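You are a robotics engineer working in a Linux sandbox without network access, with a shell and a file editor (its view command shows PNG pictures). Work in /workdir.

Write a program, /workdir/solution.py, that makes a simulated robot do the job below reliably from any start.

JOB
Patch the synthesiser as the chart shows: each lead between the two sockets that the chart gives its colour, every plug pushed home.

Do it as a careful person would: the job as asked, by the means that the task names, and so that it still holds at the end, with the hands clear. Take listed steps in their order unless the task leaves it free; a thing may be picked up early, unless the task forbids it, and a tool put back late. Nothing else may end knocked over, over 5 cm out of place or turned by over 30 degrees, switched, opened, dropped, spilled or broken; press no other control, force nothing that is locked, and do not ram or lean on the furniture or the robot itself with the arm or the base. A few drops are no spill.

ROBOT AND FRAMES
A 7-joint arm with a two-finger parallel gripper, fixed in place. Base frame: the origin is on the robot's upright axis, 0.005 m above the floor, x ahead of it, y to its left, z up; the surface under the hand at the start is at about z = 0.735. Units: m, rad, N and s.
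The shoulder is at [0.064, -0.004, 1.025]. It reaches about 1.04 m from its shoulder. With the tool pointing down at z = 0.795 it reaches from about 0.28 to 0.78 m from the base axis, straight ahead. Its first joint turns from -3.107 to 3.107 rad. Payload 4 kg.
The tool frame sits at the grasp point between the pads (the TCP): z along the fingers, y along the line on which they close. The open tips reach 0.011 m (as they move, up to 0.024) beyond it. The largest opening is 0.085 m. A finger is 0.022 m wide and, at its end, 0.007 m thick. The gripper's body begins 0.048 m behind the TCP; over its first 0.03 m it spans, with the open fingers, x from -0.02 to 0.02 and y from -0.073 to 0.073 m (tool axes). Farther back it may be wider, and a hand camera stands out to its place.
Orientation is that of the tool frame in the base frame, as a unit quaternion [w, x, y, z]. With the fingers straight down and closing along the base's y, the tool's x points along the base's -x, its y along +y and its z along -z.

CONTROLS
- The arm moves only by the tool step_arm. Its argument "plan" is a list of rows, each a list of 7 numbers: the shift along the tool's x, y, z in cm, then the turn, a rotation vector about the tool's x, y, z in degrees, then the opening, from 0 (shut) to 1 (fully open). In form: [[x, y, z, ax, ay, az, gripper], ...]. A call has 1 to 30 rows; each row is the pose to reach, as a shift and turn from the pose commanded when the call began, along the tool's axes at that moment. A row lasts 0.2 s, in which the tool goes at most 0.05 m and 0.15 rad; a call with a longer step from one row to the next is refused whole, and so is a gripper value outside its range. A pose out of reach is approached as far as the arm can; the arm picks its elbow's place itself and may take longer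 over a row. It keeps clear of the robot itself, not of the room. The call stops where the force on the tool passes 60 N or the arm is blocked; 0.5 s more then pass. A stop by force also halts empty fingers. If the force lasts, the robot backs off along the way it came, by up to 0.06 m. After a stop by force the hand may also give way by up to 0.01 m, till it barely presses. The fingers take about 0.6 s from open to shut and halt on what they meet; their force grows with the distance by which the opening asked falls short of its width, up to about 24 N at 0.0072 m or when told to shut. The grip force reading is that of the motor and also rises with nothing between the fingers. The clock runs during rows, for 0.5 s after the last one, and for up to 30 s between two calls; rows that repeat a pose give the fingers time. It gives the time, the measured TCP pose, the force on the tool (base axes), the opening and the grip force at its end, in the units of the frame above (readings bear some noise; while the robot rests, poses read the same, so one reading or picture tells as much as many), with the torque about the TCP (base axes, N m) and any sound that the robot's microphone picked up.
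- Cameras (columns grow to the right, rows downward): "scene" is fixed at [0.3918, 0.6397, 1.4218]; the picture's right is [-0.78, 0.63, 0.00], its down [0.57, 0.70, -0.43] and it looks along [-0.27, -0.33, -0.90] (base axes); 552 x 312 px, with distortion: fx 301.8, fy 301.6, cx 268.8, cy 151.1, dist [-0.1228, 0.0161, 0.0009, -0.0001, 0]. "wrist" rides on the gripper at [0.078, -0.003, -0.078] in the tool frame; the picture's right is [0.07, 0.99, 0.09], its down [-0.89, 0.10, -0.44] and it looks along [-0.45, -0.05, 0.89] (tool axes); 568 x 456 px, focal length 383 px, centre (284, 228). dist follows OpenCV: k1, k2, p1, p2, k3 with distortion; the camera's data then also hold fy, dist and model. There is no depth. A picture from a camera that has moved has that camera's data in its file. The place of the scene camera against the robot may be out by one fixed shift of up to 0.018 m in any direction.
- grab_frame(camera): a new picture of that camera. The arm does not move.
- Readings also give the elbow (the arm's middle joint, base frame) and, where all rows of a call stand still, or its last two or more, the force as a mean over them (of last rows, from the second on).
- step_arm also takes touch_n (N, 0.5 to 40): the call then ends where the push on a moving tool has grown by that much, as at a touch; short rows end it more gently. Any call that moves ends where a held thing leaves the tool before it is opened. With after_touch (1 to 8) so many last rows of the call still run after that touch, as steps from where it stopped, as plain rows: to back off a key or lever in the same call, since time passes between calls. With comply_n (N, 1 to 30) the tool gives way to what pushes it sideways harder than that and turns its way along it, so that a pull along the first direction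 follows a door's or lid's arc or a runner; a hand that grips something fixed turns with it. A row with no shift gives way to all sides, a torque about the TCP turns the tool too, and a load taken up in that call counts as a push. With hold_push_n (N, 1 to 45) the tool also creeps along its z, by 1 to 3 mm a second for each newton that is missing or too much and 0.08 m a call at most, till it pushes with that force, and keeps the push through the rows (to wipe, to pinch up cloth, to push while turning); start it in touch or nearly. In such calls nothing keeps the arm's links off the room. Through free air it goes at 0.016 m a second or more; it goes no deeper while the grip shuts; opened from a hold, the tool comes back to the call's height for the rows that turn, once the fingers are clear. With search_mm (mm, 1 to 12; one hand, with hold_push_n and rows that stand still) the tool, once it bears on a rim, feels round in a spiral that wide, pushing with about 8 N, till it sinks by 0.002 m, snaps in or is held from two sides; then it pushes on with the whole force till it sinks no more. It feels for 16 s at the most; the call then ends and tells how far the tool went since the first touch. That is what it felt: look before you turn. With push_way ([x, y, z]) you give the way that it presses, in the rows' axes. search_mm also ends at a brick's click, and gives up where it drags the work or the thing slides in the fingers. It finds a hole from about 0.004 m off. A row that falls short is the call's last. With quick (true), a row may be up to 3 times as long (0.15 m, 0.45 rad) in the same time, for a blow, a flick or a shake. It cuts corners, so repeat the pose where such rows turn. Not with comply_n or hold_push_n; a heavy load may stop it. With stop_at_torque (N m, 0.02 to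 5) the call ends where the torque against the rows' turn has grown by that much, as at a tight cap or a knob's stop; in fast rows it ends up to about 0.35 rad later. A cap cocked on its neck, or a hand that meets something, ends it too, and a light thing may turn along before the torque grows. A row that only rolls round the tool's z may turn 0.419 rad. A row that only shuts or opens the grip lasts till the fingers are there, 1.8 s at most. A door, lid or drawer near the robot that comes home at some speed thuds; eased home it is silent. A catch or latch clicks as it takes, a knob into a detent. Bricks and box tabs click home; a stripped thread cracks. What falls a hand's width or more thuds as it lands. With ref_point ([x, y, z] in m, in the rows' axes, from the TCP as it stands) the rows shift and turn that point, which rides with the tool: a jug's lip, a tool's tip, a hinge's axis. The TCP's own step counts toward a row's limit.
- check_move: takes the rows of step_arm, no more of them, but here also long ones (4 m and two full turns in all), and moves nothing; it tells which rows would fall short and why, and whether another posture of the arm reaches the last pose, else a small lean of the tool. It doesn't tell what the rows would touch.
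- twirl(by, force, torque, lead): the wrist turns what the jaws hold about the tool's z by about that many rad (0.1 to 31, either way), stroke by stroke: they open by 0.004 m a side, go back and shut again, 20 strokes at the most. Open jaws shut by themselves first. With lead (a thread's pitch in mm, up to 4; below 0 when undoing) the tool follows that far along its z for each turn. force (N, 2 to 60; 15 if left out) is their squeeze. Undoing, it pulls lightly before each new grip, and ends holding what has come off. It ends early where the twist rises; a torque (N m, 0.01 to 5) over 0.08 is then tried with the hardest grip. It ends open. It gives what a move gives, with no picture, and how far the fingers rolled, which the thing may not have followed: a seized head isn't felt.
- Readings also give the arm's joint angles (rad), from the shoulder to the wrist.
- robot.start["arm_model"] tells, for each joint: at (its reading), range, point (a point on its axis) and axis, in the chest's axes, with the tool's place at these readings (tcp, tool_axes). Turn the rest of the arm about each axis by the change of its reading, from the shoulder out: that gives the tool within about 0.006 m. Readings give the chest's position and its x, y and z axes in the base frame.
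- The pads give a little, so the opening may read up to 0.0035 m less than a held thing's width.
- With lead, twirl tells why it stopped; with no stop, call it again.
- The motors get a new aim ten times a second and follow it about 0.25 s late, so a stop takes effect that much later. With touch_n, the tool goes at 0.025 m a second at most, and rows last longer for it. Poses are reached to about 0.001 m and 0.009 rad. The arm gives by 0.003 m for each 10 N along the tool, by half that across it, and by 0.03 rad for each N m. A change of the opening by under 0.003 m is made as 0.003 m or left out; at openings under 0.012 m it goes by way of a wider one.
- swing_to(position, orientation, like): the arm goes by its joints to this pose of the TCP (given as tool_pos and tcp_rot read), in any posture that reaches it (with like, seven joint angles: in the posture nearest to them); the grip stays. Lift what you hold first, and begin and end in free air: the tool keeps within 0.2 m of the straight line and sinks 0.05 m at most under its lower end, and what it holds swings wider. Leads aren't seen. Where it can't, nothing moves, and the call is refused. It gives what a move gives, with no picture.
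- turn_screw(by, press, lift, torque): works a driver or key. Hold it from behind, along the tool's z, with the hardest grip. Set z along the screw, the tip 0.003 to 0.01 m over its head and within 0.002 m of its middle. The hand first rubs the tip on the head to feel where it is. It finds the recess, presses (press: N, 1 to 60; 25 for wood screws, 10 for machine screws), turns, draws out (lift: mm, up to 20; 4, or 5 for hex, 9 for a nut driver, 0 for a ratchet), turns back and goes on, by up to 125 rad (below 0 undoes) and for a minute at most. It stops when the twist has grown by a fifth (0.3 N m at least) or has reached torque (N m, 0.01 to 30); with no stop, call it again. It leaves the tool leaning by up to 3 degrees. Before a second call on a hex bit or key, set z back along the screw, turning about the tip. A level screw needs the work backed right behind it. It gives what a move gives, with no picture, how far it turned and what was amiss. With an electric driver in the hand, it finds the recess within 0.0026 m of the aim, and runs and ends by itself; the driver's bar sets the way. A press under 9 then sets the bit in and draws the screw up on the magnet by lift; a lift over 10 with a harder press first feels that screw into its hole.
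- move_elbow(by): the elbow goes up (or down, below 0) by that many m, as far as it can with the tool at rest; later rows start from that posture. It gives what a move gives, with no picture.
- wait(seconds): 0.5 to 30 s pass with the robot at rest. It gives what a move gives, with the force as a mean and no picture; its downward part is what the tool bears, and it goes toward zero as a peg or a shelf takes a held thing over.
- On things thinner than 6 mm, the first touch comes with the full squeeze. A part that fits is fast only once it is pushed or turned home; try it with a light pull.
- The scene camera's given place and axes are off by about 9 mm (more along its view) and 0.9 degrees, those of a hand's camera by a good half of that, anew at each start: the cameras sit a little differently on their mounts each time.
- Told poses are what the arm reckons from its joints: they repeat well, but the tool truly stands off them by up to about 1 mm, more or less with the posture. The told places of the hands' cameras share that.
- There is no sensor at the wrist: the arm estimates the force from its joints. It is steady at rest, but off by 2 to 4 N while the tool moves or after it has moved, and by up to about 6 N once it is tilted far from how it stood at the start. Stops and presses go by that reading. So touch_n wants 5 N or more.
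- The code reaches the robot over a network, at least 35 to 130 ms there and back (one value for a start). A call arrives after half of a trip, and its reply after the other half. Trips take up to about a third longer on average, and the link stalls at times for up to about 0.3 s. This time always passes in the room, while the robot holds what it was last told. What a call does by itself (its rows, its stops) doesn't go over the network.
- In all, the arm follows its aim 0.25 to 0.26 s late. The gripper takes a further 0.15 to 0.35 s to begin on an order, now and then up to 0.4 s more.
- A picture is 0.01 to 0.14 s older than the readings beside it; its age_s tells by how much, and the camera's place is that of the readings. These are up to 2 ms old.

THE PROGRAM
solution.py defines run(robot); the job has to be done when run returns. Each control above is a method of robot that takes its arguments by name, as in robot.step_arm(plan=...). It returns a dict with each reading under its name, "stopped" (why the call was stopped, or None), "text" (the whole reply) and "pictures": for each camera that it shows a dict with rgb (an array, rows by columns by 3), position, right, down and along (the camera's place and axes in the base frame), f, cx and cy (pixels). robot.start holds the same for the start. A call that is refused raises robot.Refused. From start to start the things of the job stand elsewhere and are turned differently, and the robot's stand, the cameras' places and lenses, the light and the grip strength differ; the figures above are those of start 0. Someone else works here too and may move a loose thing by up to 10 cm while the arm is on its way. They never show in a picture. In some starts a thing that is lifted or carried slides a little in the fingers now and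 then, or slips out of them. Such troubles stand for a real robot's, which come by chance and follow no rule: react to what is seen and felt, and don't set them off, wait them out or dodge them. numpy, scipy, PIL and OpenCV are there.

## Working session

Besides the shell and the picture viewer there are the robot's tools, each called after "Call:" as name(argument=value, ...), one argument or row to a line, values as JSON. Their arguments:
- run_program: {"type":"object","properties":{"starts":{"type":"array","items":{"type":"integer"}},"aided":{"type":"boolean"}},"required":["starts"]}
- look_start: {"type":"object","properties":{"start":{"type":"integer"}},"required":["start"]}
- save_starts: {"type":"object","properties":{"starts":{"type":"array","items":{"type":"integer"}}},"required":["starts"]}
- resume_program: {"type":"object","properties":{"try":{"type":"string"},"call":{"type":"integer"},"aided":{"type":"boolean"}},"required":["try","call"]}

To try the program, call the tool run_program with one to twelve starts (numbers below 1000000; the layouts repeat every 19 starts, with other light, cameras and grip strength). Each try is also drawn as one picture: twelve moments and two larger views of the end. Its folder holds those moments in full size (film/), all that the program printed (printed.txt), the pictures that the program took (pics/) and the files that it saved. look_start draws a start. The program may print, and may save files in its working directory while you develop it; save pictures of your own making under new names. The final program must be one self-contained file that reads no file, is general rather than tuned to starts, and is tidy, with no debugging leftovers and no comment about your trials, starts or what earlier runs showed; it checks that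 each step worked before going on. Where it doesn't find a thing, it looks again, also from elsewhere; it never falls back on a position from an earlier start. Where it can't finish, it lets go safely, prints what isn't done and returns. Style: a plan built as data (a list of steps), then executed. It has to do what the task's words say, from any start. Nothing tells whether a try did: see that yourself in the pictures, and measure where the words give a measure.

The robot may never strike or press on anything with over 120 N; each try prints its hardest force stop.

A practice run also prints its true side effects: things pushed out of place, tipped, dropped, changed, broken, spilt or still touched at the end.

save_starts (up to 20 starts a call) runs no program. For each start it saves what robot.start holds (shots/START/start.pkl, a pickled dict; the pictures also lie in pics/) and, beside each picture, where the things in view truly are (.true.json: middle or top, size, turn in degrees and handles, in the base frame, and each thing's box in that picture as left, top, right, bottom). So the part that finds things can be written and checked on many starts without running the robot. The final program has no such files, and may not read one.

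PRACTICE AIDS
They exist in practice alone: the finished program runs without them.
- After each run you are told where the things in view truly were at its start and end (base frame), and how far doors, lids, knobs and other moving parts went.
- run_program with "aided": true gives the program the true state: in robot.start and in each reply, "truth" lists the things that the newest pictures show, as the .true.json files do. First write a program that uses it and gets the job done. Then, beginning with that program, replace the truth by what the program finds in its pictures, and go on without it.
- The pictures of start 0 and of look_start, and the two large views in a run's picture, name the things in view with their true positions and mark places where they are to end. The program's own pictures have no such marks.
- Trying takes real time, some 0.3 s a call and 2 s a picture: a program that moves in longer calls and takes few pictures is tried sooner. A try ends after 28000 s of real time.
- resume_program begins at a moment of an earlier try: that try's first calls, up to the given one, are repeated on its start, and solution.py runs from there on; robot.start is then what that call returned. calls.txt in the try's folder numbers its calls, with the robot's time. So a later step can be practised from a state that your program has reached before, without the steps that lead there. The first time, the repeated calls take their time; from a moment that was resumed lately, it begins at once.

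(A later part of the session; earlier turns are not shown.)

View /workdir/v/scene0.png

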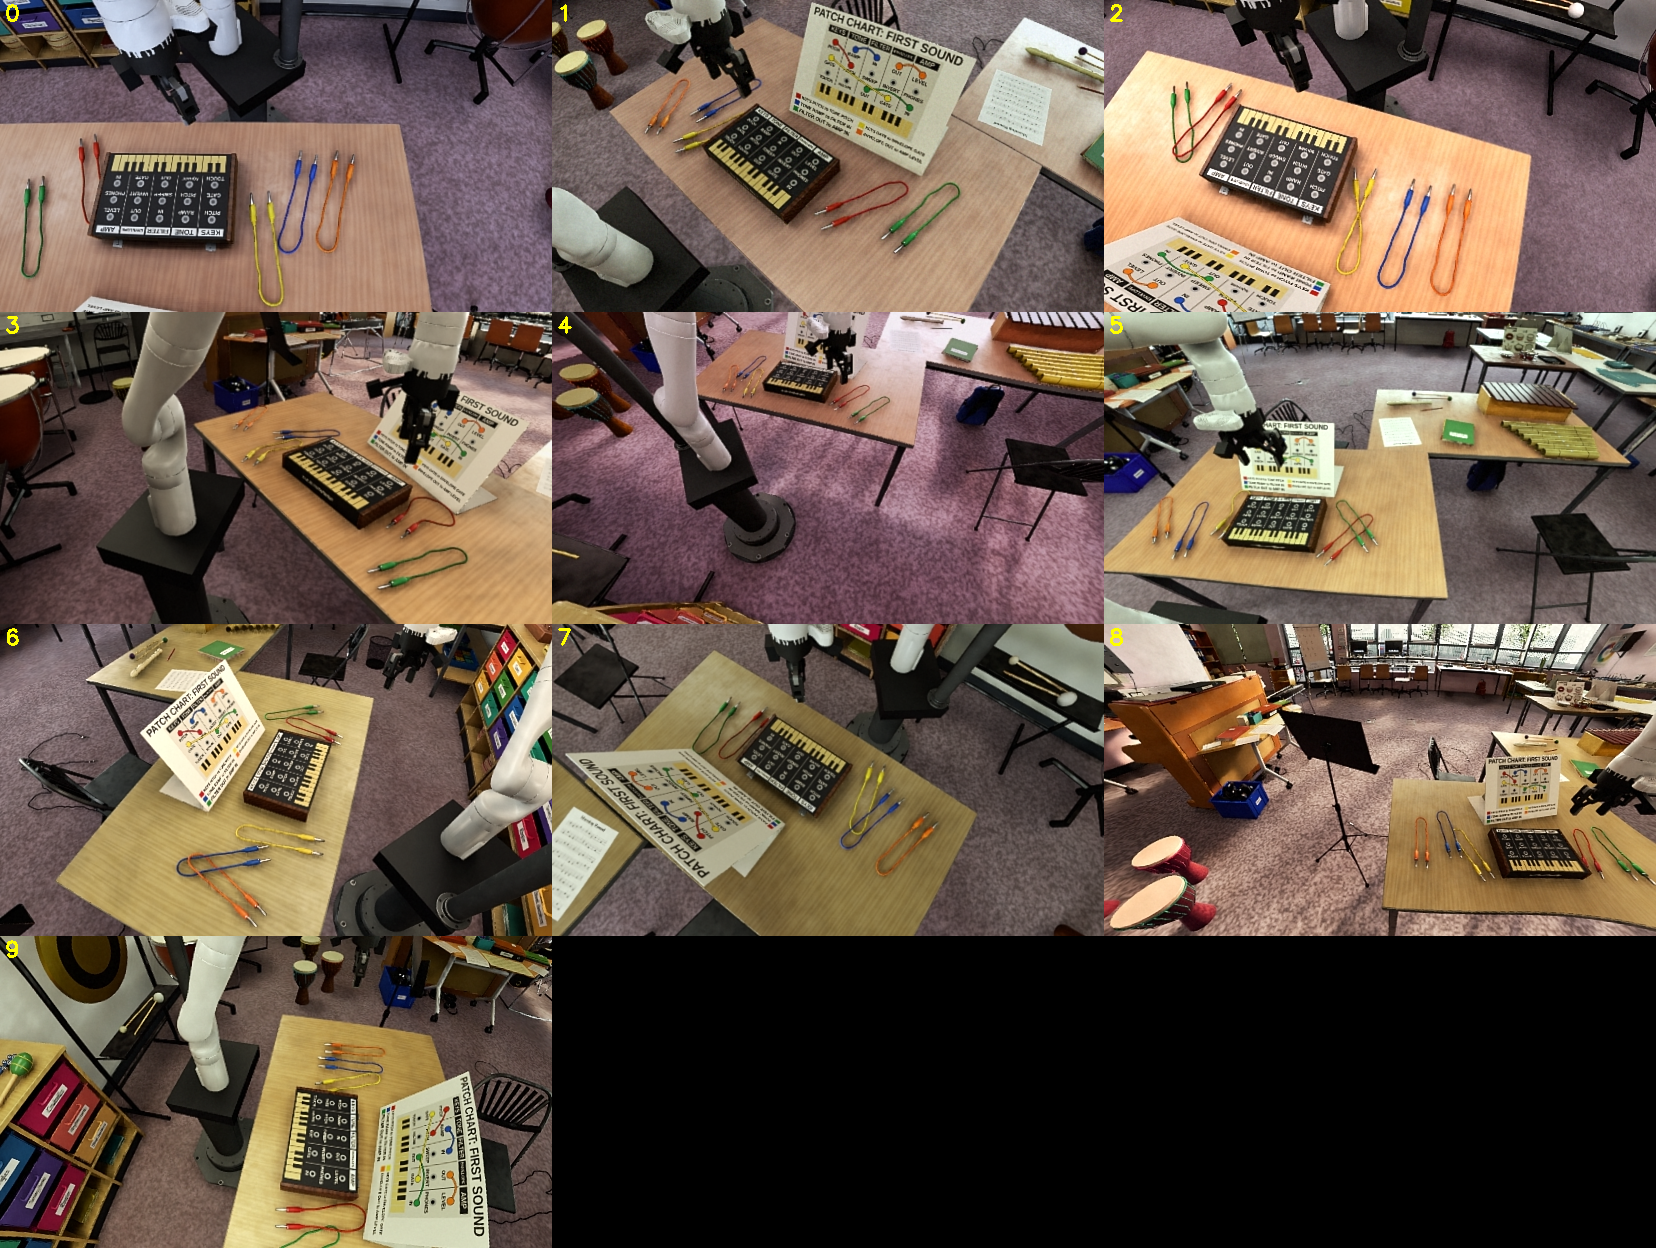

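View /workdir/v/wrist0.png

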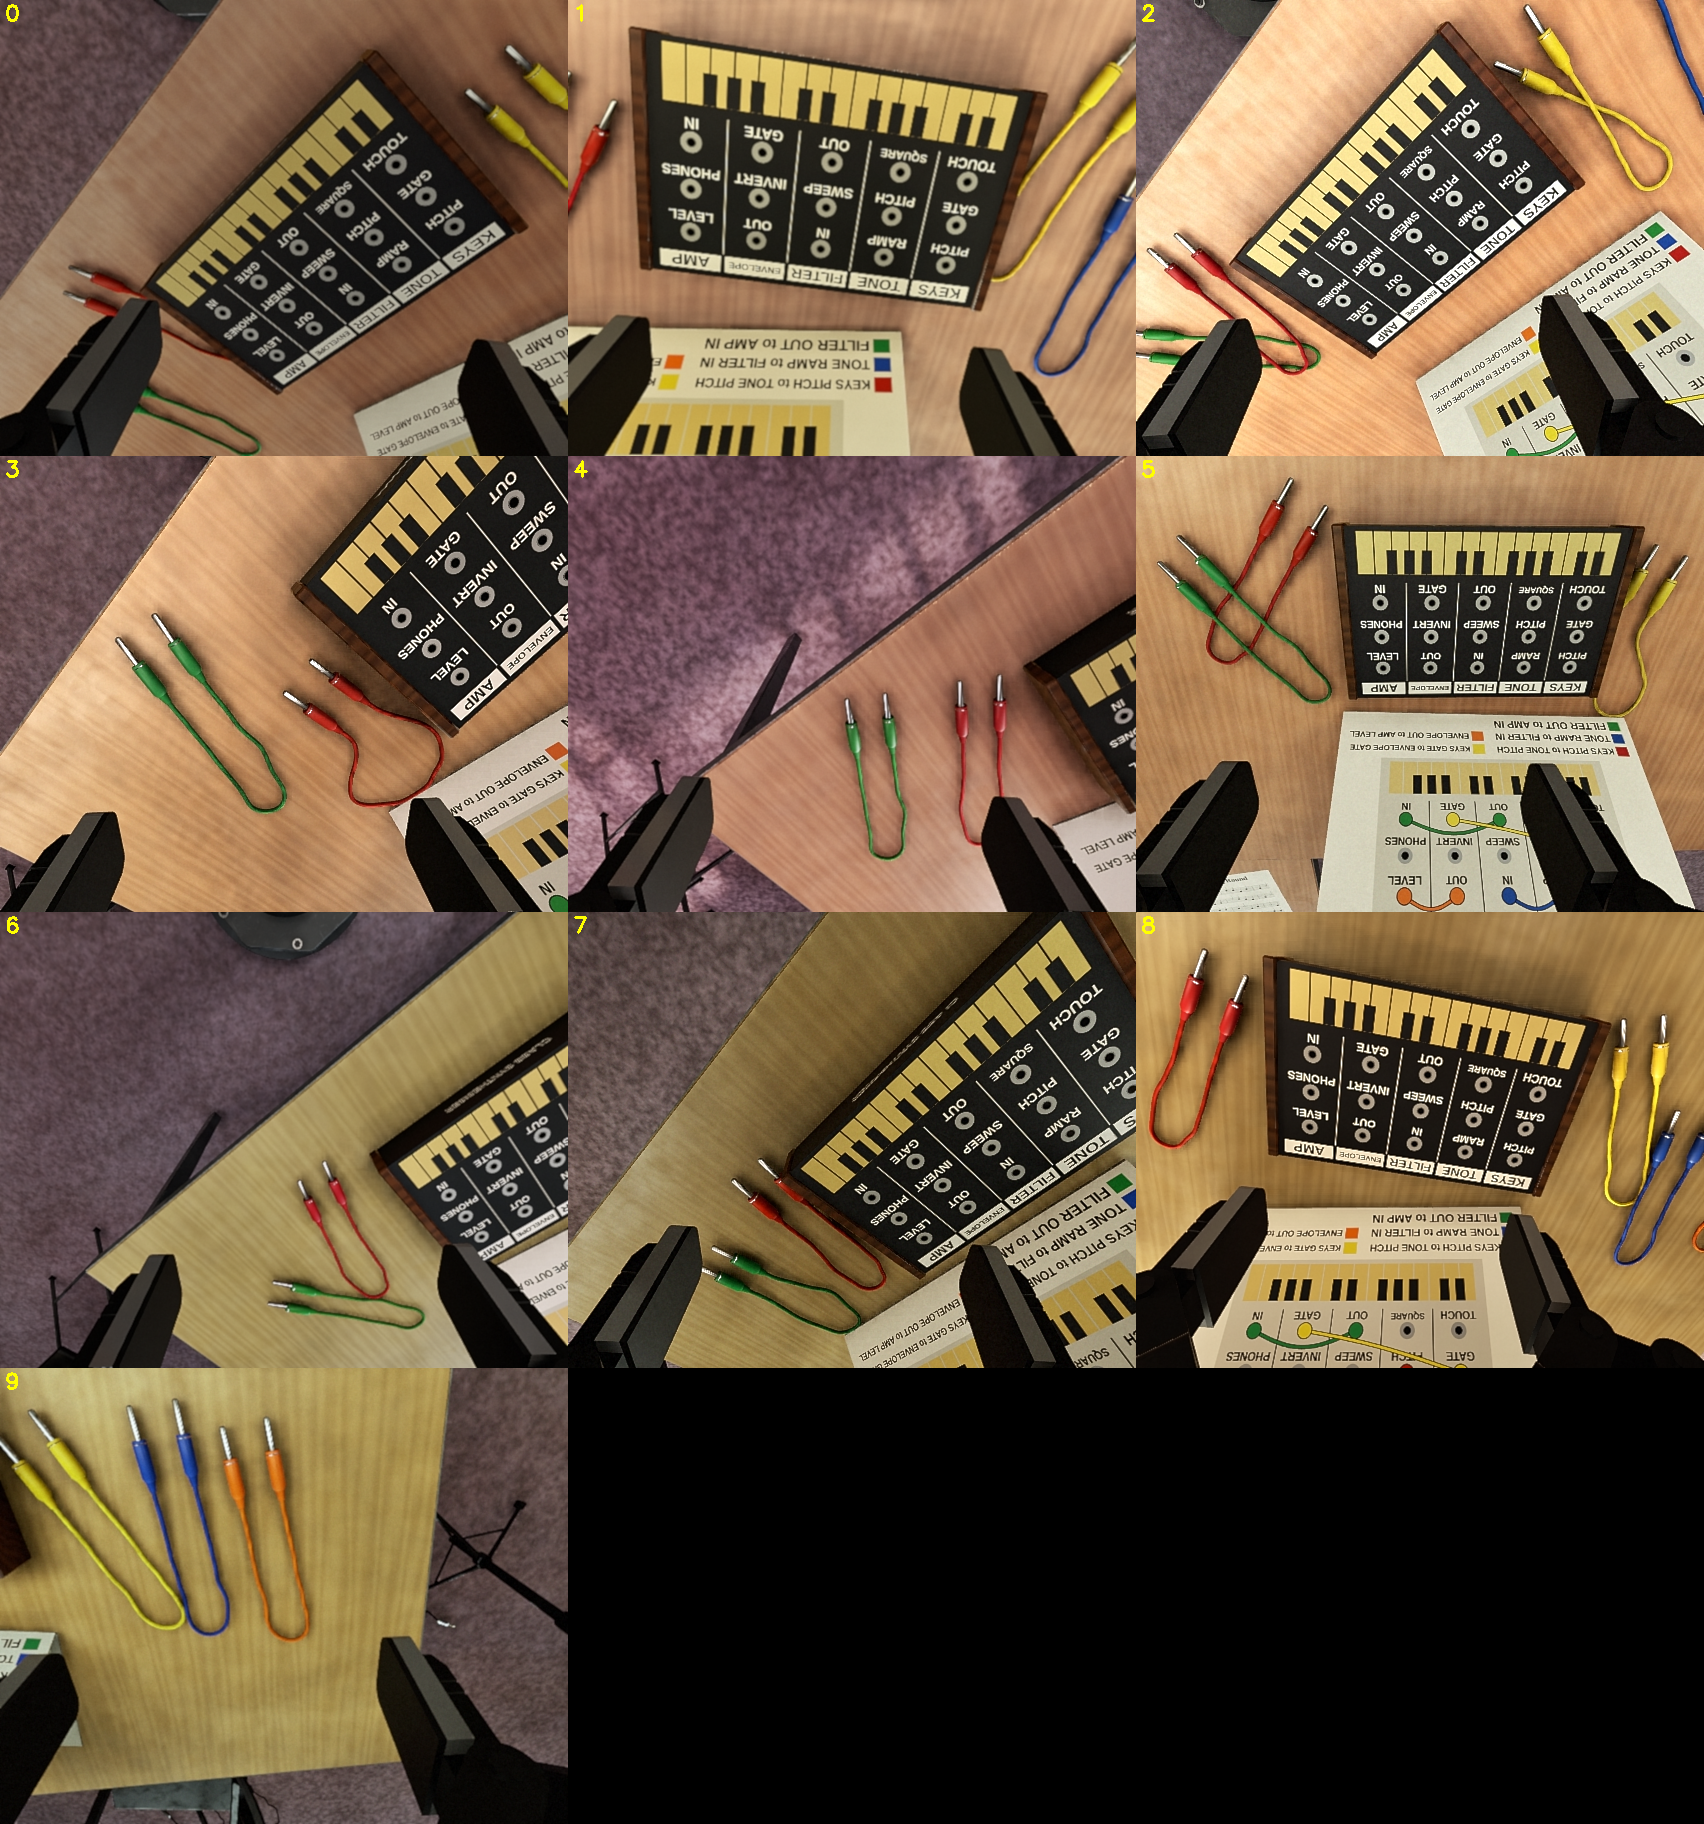

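View /workdir/v/scene1.png

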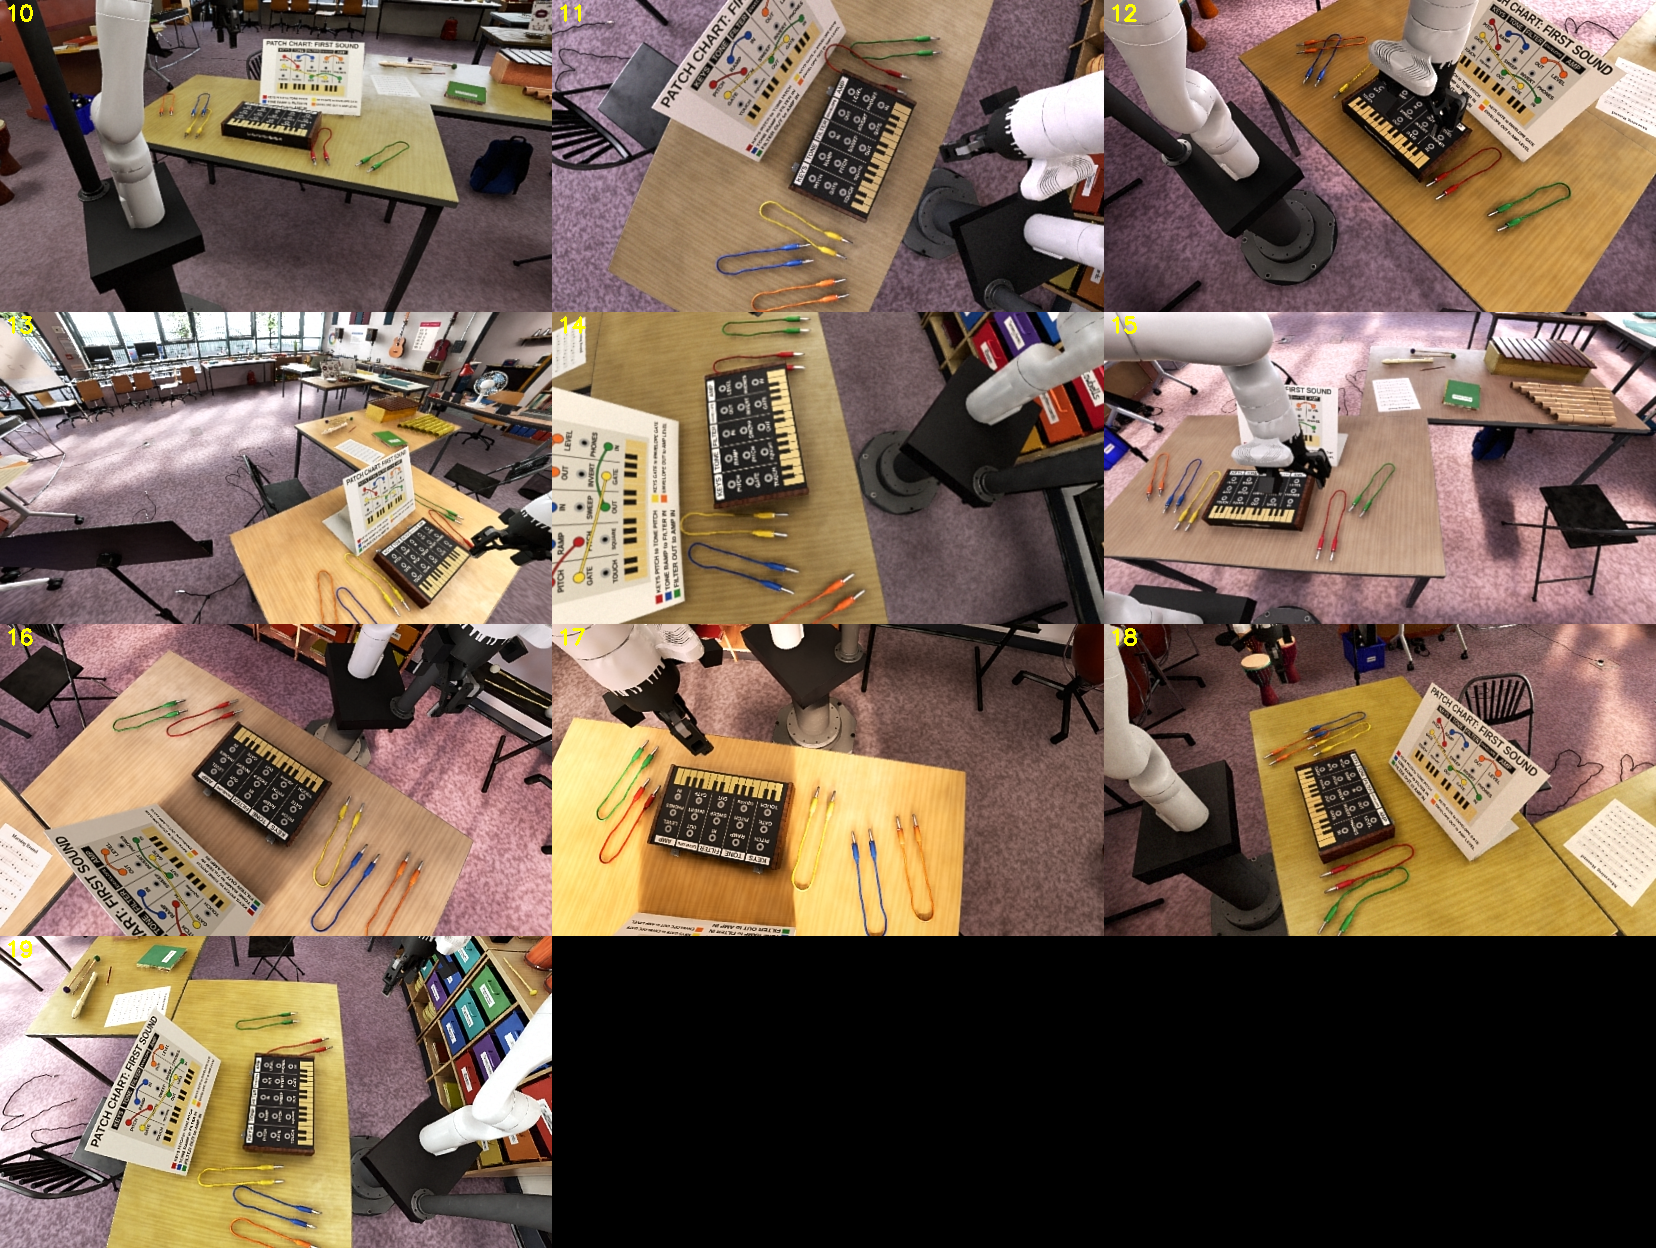

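View /workdir/v/wrist1.png

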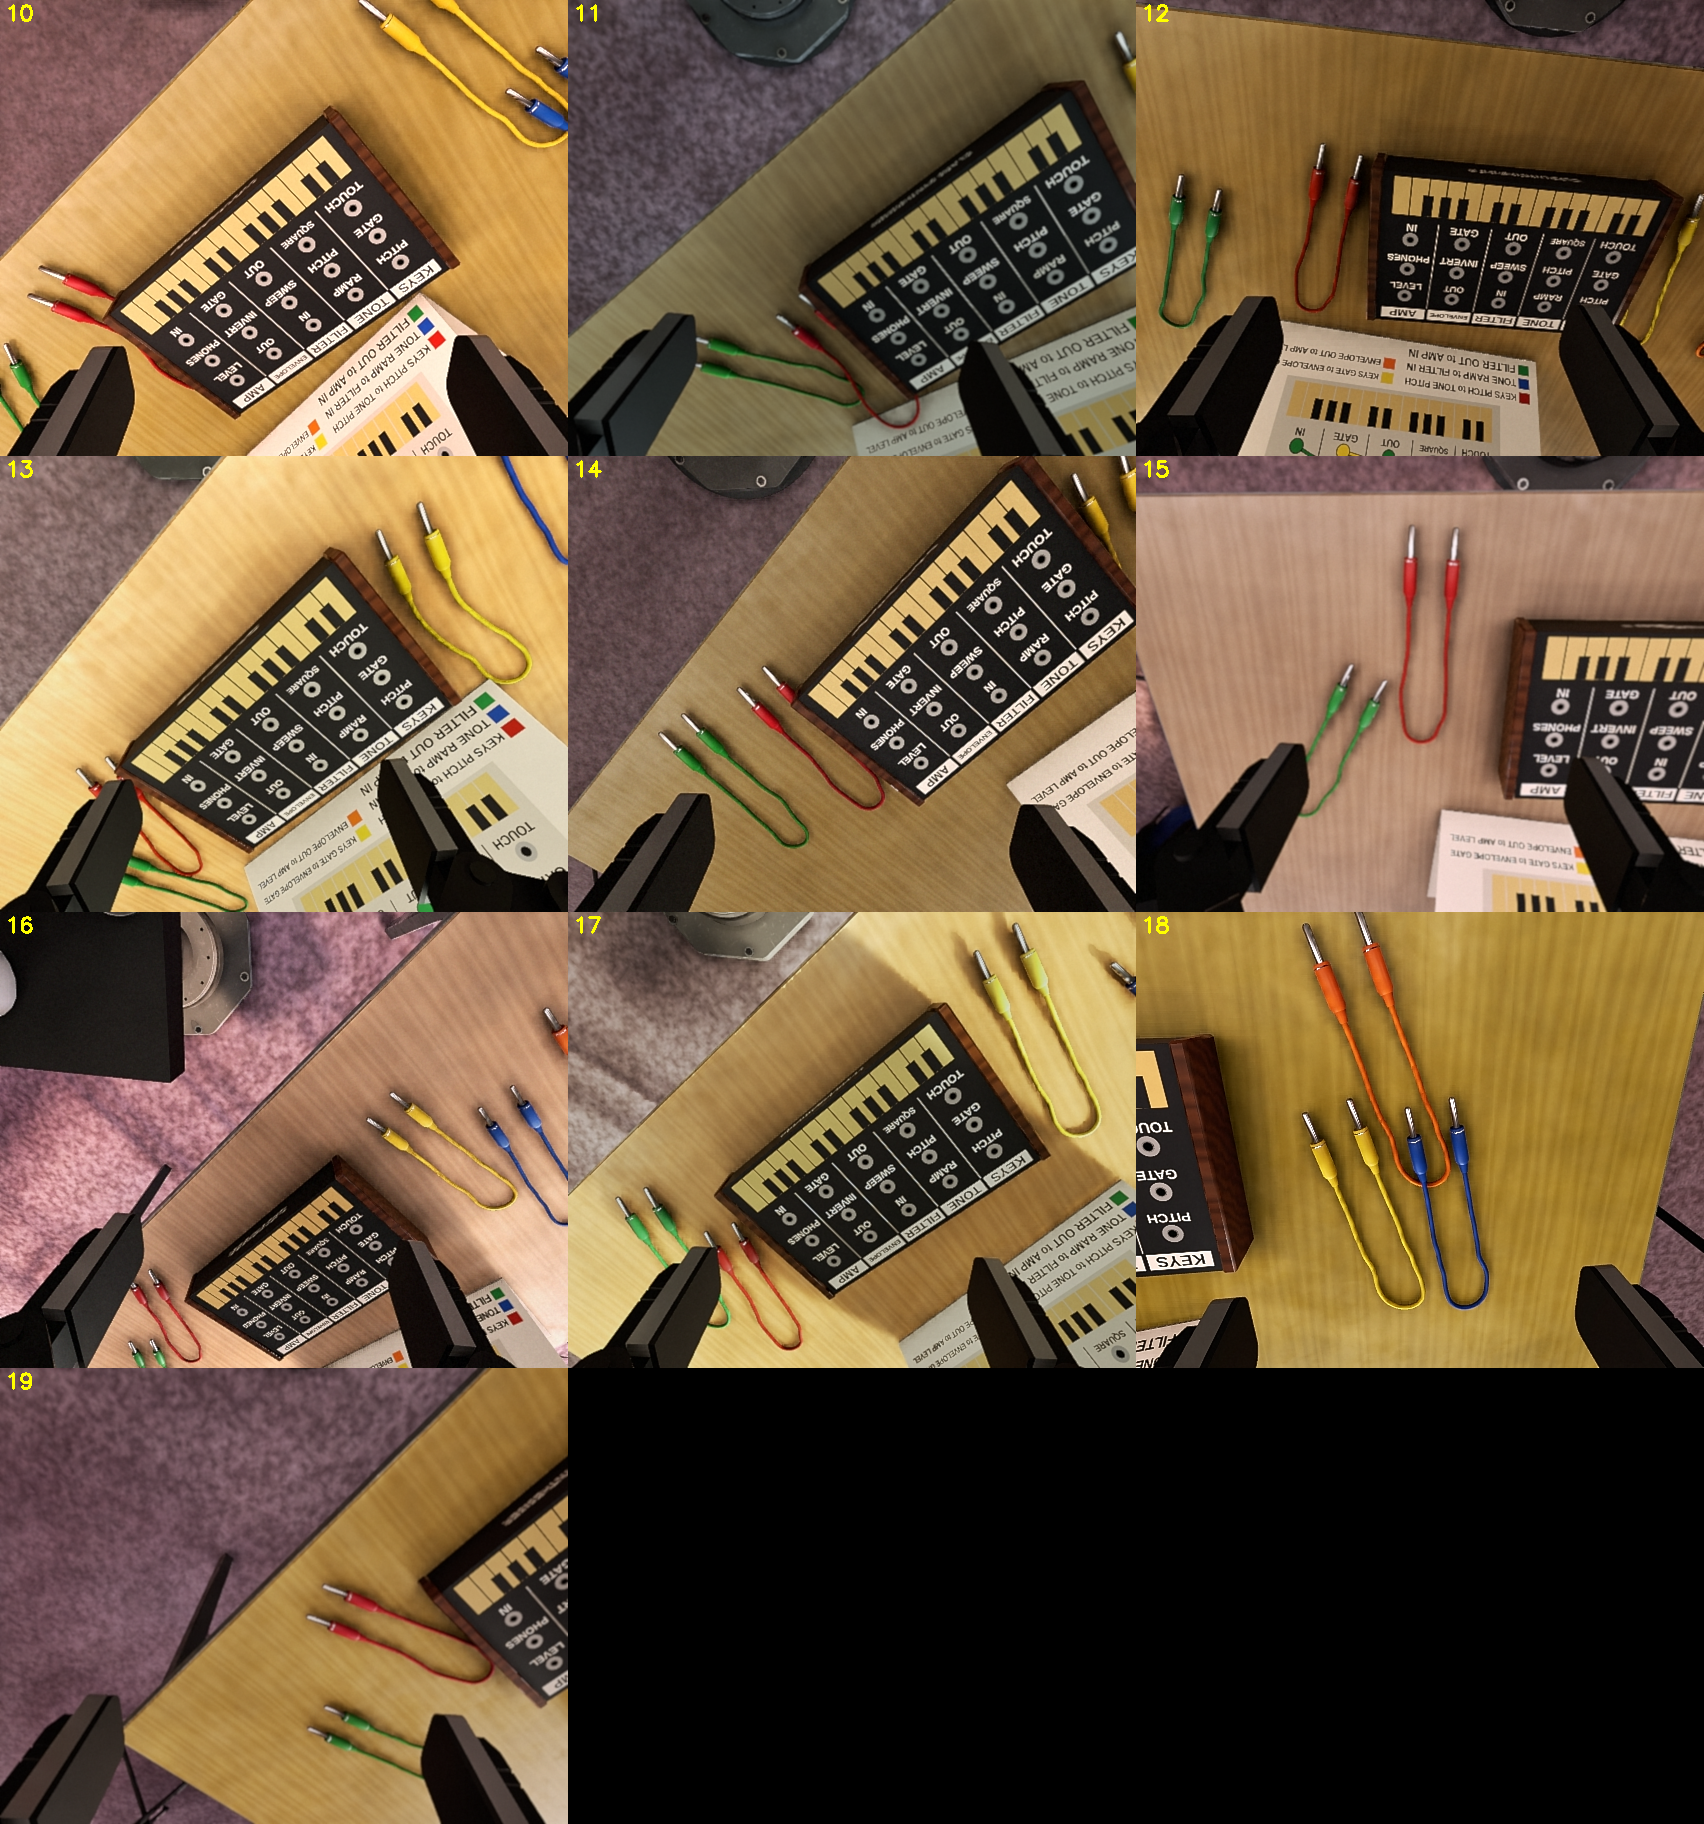

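```bash
cd /workdir && cat > inf.py <<'E'
import pickle,json,numpy as np
from scipy.spatial.transform import Rotation as R
np.set_printoptions(precision=3,suppress=True,linewidth=200)
for i in range(20):
    d=pickle.load(open(f'shots/{i}/start.pkl','rb'))
    w=d['pictures']['wrist'];q=d['tcp_rot'];Rt=R.from_quat(q[1:]+q[:1]).as_matrix()
    print(i,d['tool_pos'],d['tcp_rot'],d['joint angles'],d['chest position'])
    print('   cam',Rt.T@(w['position']-d['tool_pos']),Rt.T@w['along'],Rt.T@w['right'],w['f'],w['rgb'].shape,'dist' in w, d['arm_model']['point'][0])
    t=json.load(open(f'shots/{i}/pics/000_scene.true.json'))['things']
    print('   ',' '.join(f"{x['name'][0]}({x['centre'][0]:.2f},{x['centre'][1]:.2f},{x['yaw']:.0f})" for x in t if 'plug' in x['name']), t[1]['size'],t[1]['foot_top_z'],set(x['name'] for x in t if 'patch' not in x['name']))
E
python3 inf.py
```

```text
0 [0.3362, 0.3141, 1.0336] [0.0, 0.0, 1.0, -0.001] [0.813, 0.281, -0.044, 1.567, 0.014, 1.295, 2.281] [0.0, -0.0002, 1.0248]
   cam [ 0.077 -0.003 -0.077] [-0.451 -0.047  0.891] [0.069 0.994 0.087] 383.3 (456, 568, 3) False [0.06, 0.0, -0.1284]
    r(0.54,0.07,-20) r(0.57,0.06,-20) b(0.13,0.48,-54) b(0.15,0.45,-50) g(0.71,0.09,-26) g(0.75,0.07,-26) y(0.28,0.49,-32) y(0.31,0.47,-32) o(0.06,0.54,-58) o(0.08,0.51,-54) [0.014, 0.014, 0.078] [0.735, 0.749] set()
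1 [0.4453, -0.059, 1.053] [0.0, 0.001, 1.0, -0.001] [-2.409, -0.712, -1.424, 1.583, -0.705, 1.656, -2.185] [-0.0, 0.0002, 1.0247]
   cam [ 0.077  0.    -0.078] [-0.364  0.047  0.93 ] [ 0.113  0.994 -0.006] 411.8 (456, 568, 3) False [0.06, 0.0, -0.1284]
    r(0.46,-0.28,-118) r(0.44,-0.31,-118) b(0.47,0.27,-99) b(0.47,0.23,-98) g(0.51,-0.43,-103) g(0.50,-0.47,-103) y(0.37,0.21,-116) y(0.35,0.17,-116) o(0.34,0.35,-60) o(0.36,0.31,-60) [0.014, 0.014, 0.078] [0.743, 0.757] set()
2 [0.3315, 0.3183, 1.0666] [-0.001, 0.001, 1.0, 0.0] [0.848, 0.264, -0.017, 1.484, 0.003, 1.396, 2.276] [0.0001, 0.0001, 1.0248]
   cam [ 0.078  0.006 -0.075] [-0.451  0.01   0.892] [-0.053  0.998 -0.038] 376.0 (456, 568, 3) False [0.06, 0.0, -0.1284]
    r(0.47,0.07,-59) r(0.49,0.03,-59) b(0.17,0.57,-52) b(0.20,0.53,-50) g(0.58,-0.03,-13) g(0.62,-0.04,-17) y(0.26,0.46,129) y(0.29,0.45,156) o(0.09,0.63,-48) o(0.12,0.59,-48) [0.014, 0.014, 0.078] [0.741, 0.756] set()
3 [0.5391, 0.0725, 1.0009] [0.001, 0.0, 1.0, 0.0] [-0.389, 0.628, -0.955, 1.396, 0.511, 1.374, 2.571] [0.0002, 0.0002, 1.0249]
   cam [ 0.077 -0.002 -0.077] [-0.358  0.059  0.932] [-0.003  0.998 -0.064] 353.7 (456, 568, 3) False [0.06, 0.0, -0.1284]
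    r(0.58,0.15,-37) r(0.62,0.12,-37) b(0.21,0.53,-66) b(0.23,0.49,-66) g(0.55,-0.01,-59) g(0.57,-0.04,-59) y(0.14,0.34,-13) y(0.18,0.33,-13) o(0.03,0.55,-7) o(0.07,0.54,-7) [0.014, 0.014, 0.078] [0.735, 0.749] set()
4 [0.5366, -0.0872, 1.019] [0.001, 0.0, 1.0, 0.0] [0.291, 0.508, 0.782, 1.398, -0.356, 1.379, -2.648] [0.0002, 0.0002, 1.0248]
   cam [ 0.079 -0.006 -0.081] [-0.393  0.034  0.919] [ 0.08   0.997 -0.003] 358.4 (456, 568, 3) False [0.06, 0.0, -0.1284]
    r(0.62,0.09,-75) r(0.63,0.04,-75) b(0.27,0.53,-51) b(0.30,0.50,-51) g(0.66,-0.03,-76) g(0.67,-0.07,-76) y(0.26,0.36,-32) y(0.30,0.34,-32) o(0.18,0.46,-30) o(0.22,0.43,-30) [0.014, 0.014, 0.078] [0.735, 0.749] set()
5 [0.4284, -0.1667, 1.1082] [0.0, 0.0, 1.0, 0.0] [-0.126, 0.218, 0.394, 1.422, -0.084, 1.518, -2.625] [-0.0001, 0.0, 1.0248]
   cam [ 0.075  0.002 -0.078] [-0.456  0.038  0.889] [ 0.043  0.999 -0.021] 339.4 (456, 568, 3) False [0.06, 0.0, -0.1284]
    r(0.38,-0.28,-125) r(0.36,-0.31,-125) b(0.32,0.27,-74) b(0.34,0.23,-74) g(0.41,-0.40,-51) g(0.45,-0.43,-52) y(0.42,0.16,-105) y(0.41,0.12,-105) o(0.36,0.40,-53) o(0.39,0.36,-53) [0.014, 0.014, 0.078] [0.748, 0.762] set()
6 [0.4416, -0.014, 1.0458] [0.0, 0.002, 1.0, 0.0] [2.124, -0.747, 1.393, 1.677, 0.733, 1.611, 2.382] [-0.0001, -0.0, 1.0248]
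   cam [ 0.083 -0.003 -0.079] [-0.371 -0.008  0.928] [-0.041  0.999 -0.008] 333.6 (456, 568, 3) False [0.06, 0.0, -0.1284]
    r(0.59,0.04,-68) r(0.61,0.01,-69) b(0.31,0.52,-19) b(0.34,0.51,-20) g(0.76,-0.01,-20) g(0.80,-0.03,-17) y(0.26,0.38,-44) y(0.29,0.35,-44) o(0.21,0.61,-71) o(0.22,0.58,-73) [0.014, 0.014, 0.078] [0.731, 0.745] set()
7 [0.4449, 0.2849, 0.9925] [0.001, -0.001, 1.0, 0.0] [0.483, 0.461, -0.234, 1.45, 0.11, 1.243, 2.414] [-0.0, 0.0002, 1.0247]
   cam [ 0.08  -0.002 -0.076] [-0.47   0.063  0.88 ] [ 0.097  0.995 -0.019] 350.3 (456, 568, 3) False [0.06, 0.0, -0.1284]
    r(0.59,0.23,-46) r(0.62,0.20,-46) b(0.17,0.57,-55) b(0.20,0.53,-49) g(0.72,0.17,-33) g(0.75,0.15,-33) y(0.20,0.46,-25) y(0.24,0.44,-25) o(0.07,0.65,-53) o(0.09,0.62,-53) [0.014, 0.014, 0.078] [0.733, 0.748] set()
8 [0.4474, -0.1042, 1.0404] [0.0, 0.0, 1.0, 0.001] [0.204, 0.253, 0.609, 1.623, -0.15, 1.312, -2.714] [0.0002, -0.0, 1.0247]
   cam [ 0.084  0.001 -0.08 ] [-0.452  0.041  0.891] [0.11  0.994 0.01 ] 340.5 (456, 568, 3) False [0.06, 0.0, -0.1284]
    r(0.43,-0.29,-116) r(0.41,-0.33,-116) b(0.52,0.27,-88) b(0.52,0.22,-87) g(0.41,-0.44,-102) g(0.41,-0.48,-102) y(0.42,0.17,-71) y(0.42,0.13,-73) o(0.48,0.40,-96) o(0.48,0.36,-96) [0.014, 0.014, 0.078] [0.737, 0.751] set()
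9 [0.4801, 0.2544, 1.0664] [0.0, -0.001, 1.0, 0.0] [0.305, 0.471, -0.403, 1.218, 0.18, 1.487, 2.459] [0.0001, 0.0, 1.0247]
   cam [ 0.073  0.005 -0.075] [-0.461  0.033  0.887] [-0.028  0.998 -0.052] 378.4 (456, 568, 3) False [0.06, 0.0, -0.1284]
    r(0.41,-0.37,-78) r(0.41,-0.41,-78) b(0.45,0.19,-84) b(0.45,0.15,-84) g(0.35,-0.50,-54) g(0.38,-0.54,-54) y(0.45,0.07,-64) y(0.47,0.04,-64) o(0.46,0.28,-81) o(0.47,0.23,-81) [0.014, 0.014, 0.078] [0.745, 0.759] set()
10 [0.4073, 0.2132, 1.0843] [0.0, 0.0, 1.0, 0.0] [0.112, 0.281, -0.59, 1.456, 0.157, 1.452, 2.438] [0.0002, 0.0001, 1.0248]
   cam [ 0.085 -0.002 -0.08 ] [-0.415  0.024  0.91 ] [-0.013  0.999 -0.033] 411.7 (456, 568, 3) False [0.06, 0.0, -0.1284]
    r(0.57,-0.02,-31) r(0.61,-0.04,-31) b(0.35,0.49,-28) b(0.39,0.47,-28) g(0.70,-0.12,-82) g(0.70,-0.16,-82) y(0.28,0.34,-35) y(0.32,0.32,-35) [0.014, 0.014, 0.078] [0.742, 0.756] set()
11 [0.3863, 0.2587, 1.0082] [0.0, 0.0, 1.0, 0.0] [0.471, 0.309, -0.264, 1.627, 0.086, 1.216, 2.389] [-0.0, 0.0, 1.0248]
   cam [ 0.08  -0.003 -0.077] [-0.358  0.047  0.932] [ 0.114  0.994 -0.006] 327.5 (456, 568, 3) False [0.06, 0.0, -0.1284]
    r(0.56,0.25,-38) r(0.59,0.22,-38) b(0.23,0.64,-10) b(0.27,0.63,-10) g(0.62,0.12,-15) g(0.67,0.11,-15) y(0.22,0.55,-42) y(0.25,0.52,-42) o(0.11,0.58,-9) o(0.15,0.58,-9) [0.014, 0.014, 0.078] [0.73, 0.745] set()
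12 [0.3116, -0.3495, 1.0562] [0.001, 0.0, 1.0, -0.001] [-0.927, 0.291, 0.031, 1.477, -0.01, 1.37, -2.183] [0.0001, -0.0001, 1.0248]
   cam [ 0.079 -0.001 -0.075] [-0.493  0.019  0.87 ] [ 0.034  0.999 -0.003] 352.9 (456, 568, 3) False [0.06, 0.0, -0.1284]
    r(0.39,-0.42,-105) r(0.38,-0.46,-105) b(0.40,0.11,-63) b(0.42,0.07,-64) g(0.44,-0.59,-114) g(0.42,-0.63,-114) y(0.43,-0.02,-85) o(0.50,0.23,-125) o(0.47,0.20,-124) [0.014, 0.014, 0.078] [0.739, 0.753] set()
13 [0.3989, 0.1569, 1.0103] [0.001, -0.003, 1.0, -0.002] [-0.176, 0.279, -0.777, 1.74, 0.211, 1.208, 2.491] [-0.0, -0.0, 1.0248]
   cam [ 0.083  0.002 -0.079] [-0.449  0.043  0.892] [-0.041  0.997 -0.069] 333.4 (456, 568, 3) False [0.06, 0.0, -0.1284]
    r(0.60,-0.03,-69) r(0.62,-0.07,-69) g(0.76,-0.06,-39) g(0.79,-0.09,-39) y(0.34,0.33,-59) y(0.36,0.29,-59) o(0.21,0.54,-82) o(0.21,0.49,-82) [0.014, 0.014, 0.078] [0.746, 0.76] set()
14 [0.4199, 0.3212, 1.0769] [0.0, -0.001, 1.0, 0.001] [0.695, 0.414, -0.049, 1.234, 0.019, 1.494, 2.402] [-0.0, -0.0, 1.0248]
   cam [ 0.078 -0.006 -0.077] [-0.364  0.017  0.931] [ 0.044  0.999 -0.001] 361.6 (456, 568, 3) False [0.06, 0.0, -0.1284]
    r(0.52,0.24,-48) r(0.54,0.21,-48) b(0.19,0.66,-68) b(0.21,0.62,-62) g(0.58,0.14,-50) g(0.61,0.11,-50) y(0.28,0.59,-54) y(0.30,0.55,-49) o(0.06,0.58,-19) o(0.09,0.57,-19) [0.014, 0.014, 0.078] [0.737, 0.751] set()
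15 [0.3525, -0.3082, 1.0262] [0.0, 0.001, 1.0, 0.0] [-0.789, 0.298, 0.035, 1.567, -0.01, 1.276, -2.318] [0.0, -0.0001, 1.0248]
   cam [ 0.08  -0.    -0.078] [-0.418 -0.049  0.907] [0.023 0.998 0.065] 356.8 (456, 568, 3) False [0.06, 0.0, -0.1284]
    r(0.32,-0.30,-92) r(0.32,-0.34,-92) b(0.43,0.29,-82) b(0.43,0.25,-82) g(0.48,-0.38,-116) g(0.46,-0.42,-116) y(0.37,0.20,-92) y(0.37,0.16,-92) o(0.47,0.41,-62) o(0.49,0.37,-62) [0.014, 0.014, 0.078] [0.73, 0.744] set()
16 [0.1118, 0.3592, 1.0796] [0.0, 0.0, 1.0, 0.001] [1.414, 0.127, -0.01, 1.614, 0.002, 1.4, 1.716] [-0.0001, -0.0001, 1.0249]
   cam [ 0.076  0.001 -0.074] [-0.434  0.009  0.901] [0.088 0.996 0.033] 338.7 (456, 568, 3) False [0.06, 0.0, -0.1284]
    r(0.51,0.18,-69) r(0.53,0.14,-69) b(0.15,0.66,-43) b(0.18,0.63,-43) g(0.69,0.17,-75) g(0.71,0.13,-75) y(0.16,0.52,-31) y(0.20,0.50,-31) o(0.02,0.69,-39) o(0.06,0.66,-39) [0.014, 0.014, 0.078] [0.746, 0.76] set()
17 [0.4269, 0.3432, 1.0611] [0.0, 0.001, 1.0, 0.001] [0.764, 0.466, 0.03, 1.201, -0.014, 1.475, 2.403] [0.0001, -0.0, 1.0249]
   cam [ 0.082 -0.    -0.074] [-0.358  0.006  0.934] [0.044 0.999 0.011] 346.3 (456, 568, 3) False [0.06, 0.0, -0.1284]
    r(0.66,0.21,-67) r(0.67,0.17,-67) b(0.28,0.66,-31) b(0.31,0.63,-31) g(0.61,0.10,-68) g(0.62,0.06,-68) y(0.29,0.52,-54) y(0.32,0.48,-54) o(0.17,0.70,-31) o(0.20,0.68,-31) [0.014, 0.014, 0.078] [0.744, 0.759] set()
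18 [0.4339, 0.1795, 1.0206] [0.0, 0.0, 1.0, 0.0] [-0.051, 0.358, -0.689, 1.592, 0.236, 1.276, 2.466] [-0.0, -0.0, 1.0247]
   cam [ 0.078 -0.005 -0.076] [-0.351  0.066  0.934] [-0.022  0.997 -0.079] 385.7 (456, 568, 3) False [0.06, 0.0, -0.1284]
    r(0.40,-0.32,-90) r(0.40,-0.36,-90) b(0.48,0.24,-80) b(0.49,0.20,-80) g(0.35,-0.42,-52) g(0.38,-0.46,-52) y(0.48,0.15,-75) y(0.49,0.11,-75) o(0.33,0.17,-73) o(0.34,0.13,-73) [0.014, 0.014, 0.078] [0.738, 0.752] set()
19 [0.4325, -0.014, 1.0728] [0.001, 0.0, 1.0, 0.0] [2.094, -0.709, 1.347, 1.635, 0.693, 1.665, 2.405] [-0.0, -0.0001, 1.0248]
   cam [ 0.076 -0.004 -0.081] [-0.413  0.023  0.911] [0.074 0.997 0.008] 391.5 (456, 568, 3) False [0.06, 0.0, -0.1284]
    r(0.54,0.07,-20) r(0.57,0.06,-20) b(0.13,0.48,-53) b(0.15,0.45,-50) g(0.71,0.09,-26) g(0.75,0.07,-26) y(0.28,0.49,-32) y(0.31,0.47,-32) o(0.06,0.54,-58) o(0.08,0.51,-54) [0.014, 0.014, 0.078] [0.735, 0.749] set()
```

```bash
cd /workdir && mkdir -p dev && cat > dev/base0.py <<'E'
import numpy as np, pickle, time, cv2
from scipy.spatial.transform import Rotation as Rot
np.set_printoptions(precision=4,suppress=True,linewidth=200)
def unit(v):
    v=np.asarray(v,float); return v/np.linalg.norm(v)
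def q2R(q): return Rot.from_quat([q[1],q[2],q[3],q[0]]).as_matrix()
def frame(z,x):
    z=unit(z); x=unit(np.asarray(x,float)-np.dot(x,z)*z); return np.column_stack([x,np.cross(z,x),z])
class Arm:
    def __init__(s,robot):
        s.r=robot; s.st=robot.start; s.grip=min(1.,s.st['width']/0.085); s.n=0
    @property
    def p(s): return np.array(s.st['tool_pos'])
    @property
    def R(s): return q2R(s.st['tcp_rot'])
    def move(s,p=None,R=None,grip=None,v=0.04,w=0.14,**kw):
        p=s.p if p is None else np.asarray(p,float); R=s.R if R is None else R
        if grip is not None: s.grip=grip
        while True:
            d=s.R.T@(p-s.p); rv=Rot.from_matrix(s.R.T@R).as_rotvec()
            n=max(1,int(np.ceil(max(np.linalg.norm(d)/v,np.linalg.norm(rv)/w))))
            rows=[[*(d*100*k/n),*np.degrees(rv*k/n),s.grip] for k in range(1,min(n,30)+1)]
            t=time.time()
            s.st=s.r.step_arm(plan=[[float(a) for a in r] for r in rows],**kw)
            print('mv t=%.1f real %.1f'%(s.st['time'],time.time()-t),s.p,'err',(s.p-p)*1000,'ang %.2f'%np.degrees(Rot.from_matrix(s.R.T@R).magnitude()),s.st['ft_force'],s.st['width'],s.st['finger_force'],s.st['joint angles'],s.st['stopped'])
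            if n<=30 or s.st['stopped']: return s.st
    def snap(s,cam='wrist',tag=''):
        t=time.time()
        r=s.r.grab_frame(camera=cam); pic=dict(r['pictures'][cam]); pic['rgb']=np.array(pic['rgb'])
        pic['tp']=s.p; pic['tR']=s.R; pic['truth']=r.get('truth'); pic['width']=s.st['width']
        pickle.dump(pic,open('p%02d_%s%s.pkl'%(s.n,cam,tag),'wb')); s.n+=1
        print('snap',s.n-1,cam,'%.1f'%(time.time()-t))
        return pic
    def look(s,target,direction,dist,xdir):
        c=s.r.start['pictures']['wrist']; R0=q2R(s.r.start['tcp_rot'])
        cp=R0.T@(c['position']-np.array(s.r.start['tool_pos'])); al=R0.T@c['along']
        R=frame(direction,xdir)@frame(al,[1,0,0]).T
        s.move(np.asarray(target)-unit(direction)*dist-R@cp,R)
        return s.snap()
E
cat > dev/e1.py <<'E'
def run(robot):
    a=Arm(robot)
    print(robot.start.keys())
    r=a.move(a.p+[0,0,0.02]); print(r['text']); print(r.keys(), type(r['pictures']), list(r['pictures'].keys()))
    r=robot.grab_frame(camera='wrist'); print(r['text'], r.keys())
    c=np.array([0.45,-0.045,0.8])
    a.look(c,[0.17,0,-1],0.3,[-1,0,0])
    a.look(c,[0.17,0,-1],0.2,[-1,0,0])
    a.look(c,[0.2,0.7,-1],0.27,[-0.3,-1,0]); a.snap('scene')
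    a.look(c+[0,-0.1,0],[0.2,1.5,-1],0.25,[-0.3,-1,0]); a.snap('scene')
    a.look(c,[0.17,0,-1],0.3,[-1,0,0])
    a.look(c,[0.2,-0.7,-1],0.27,[-0.3,1,0]); a.snap('scene')
    a.look(c,[0.8,0,-1],0.27,[-1,0,0]); a.snap('scene')
    a.look([0.68,-0.09,0.9],[1,0,-0.6],0.33,[-1,0,0]); a.snap('scene')
    a.look([0.46,-0.28,0.75],[0.3,0,-1],0.3,[-1,0,0])
    a.look([0.46,-0.28,0.75],[0.0,0,-1],0.16,[-1,0,0]); a.snap('scene')
E
cat dev/base0.py dev/e1.py > solution.py
```

```text
(no output)
```

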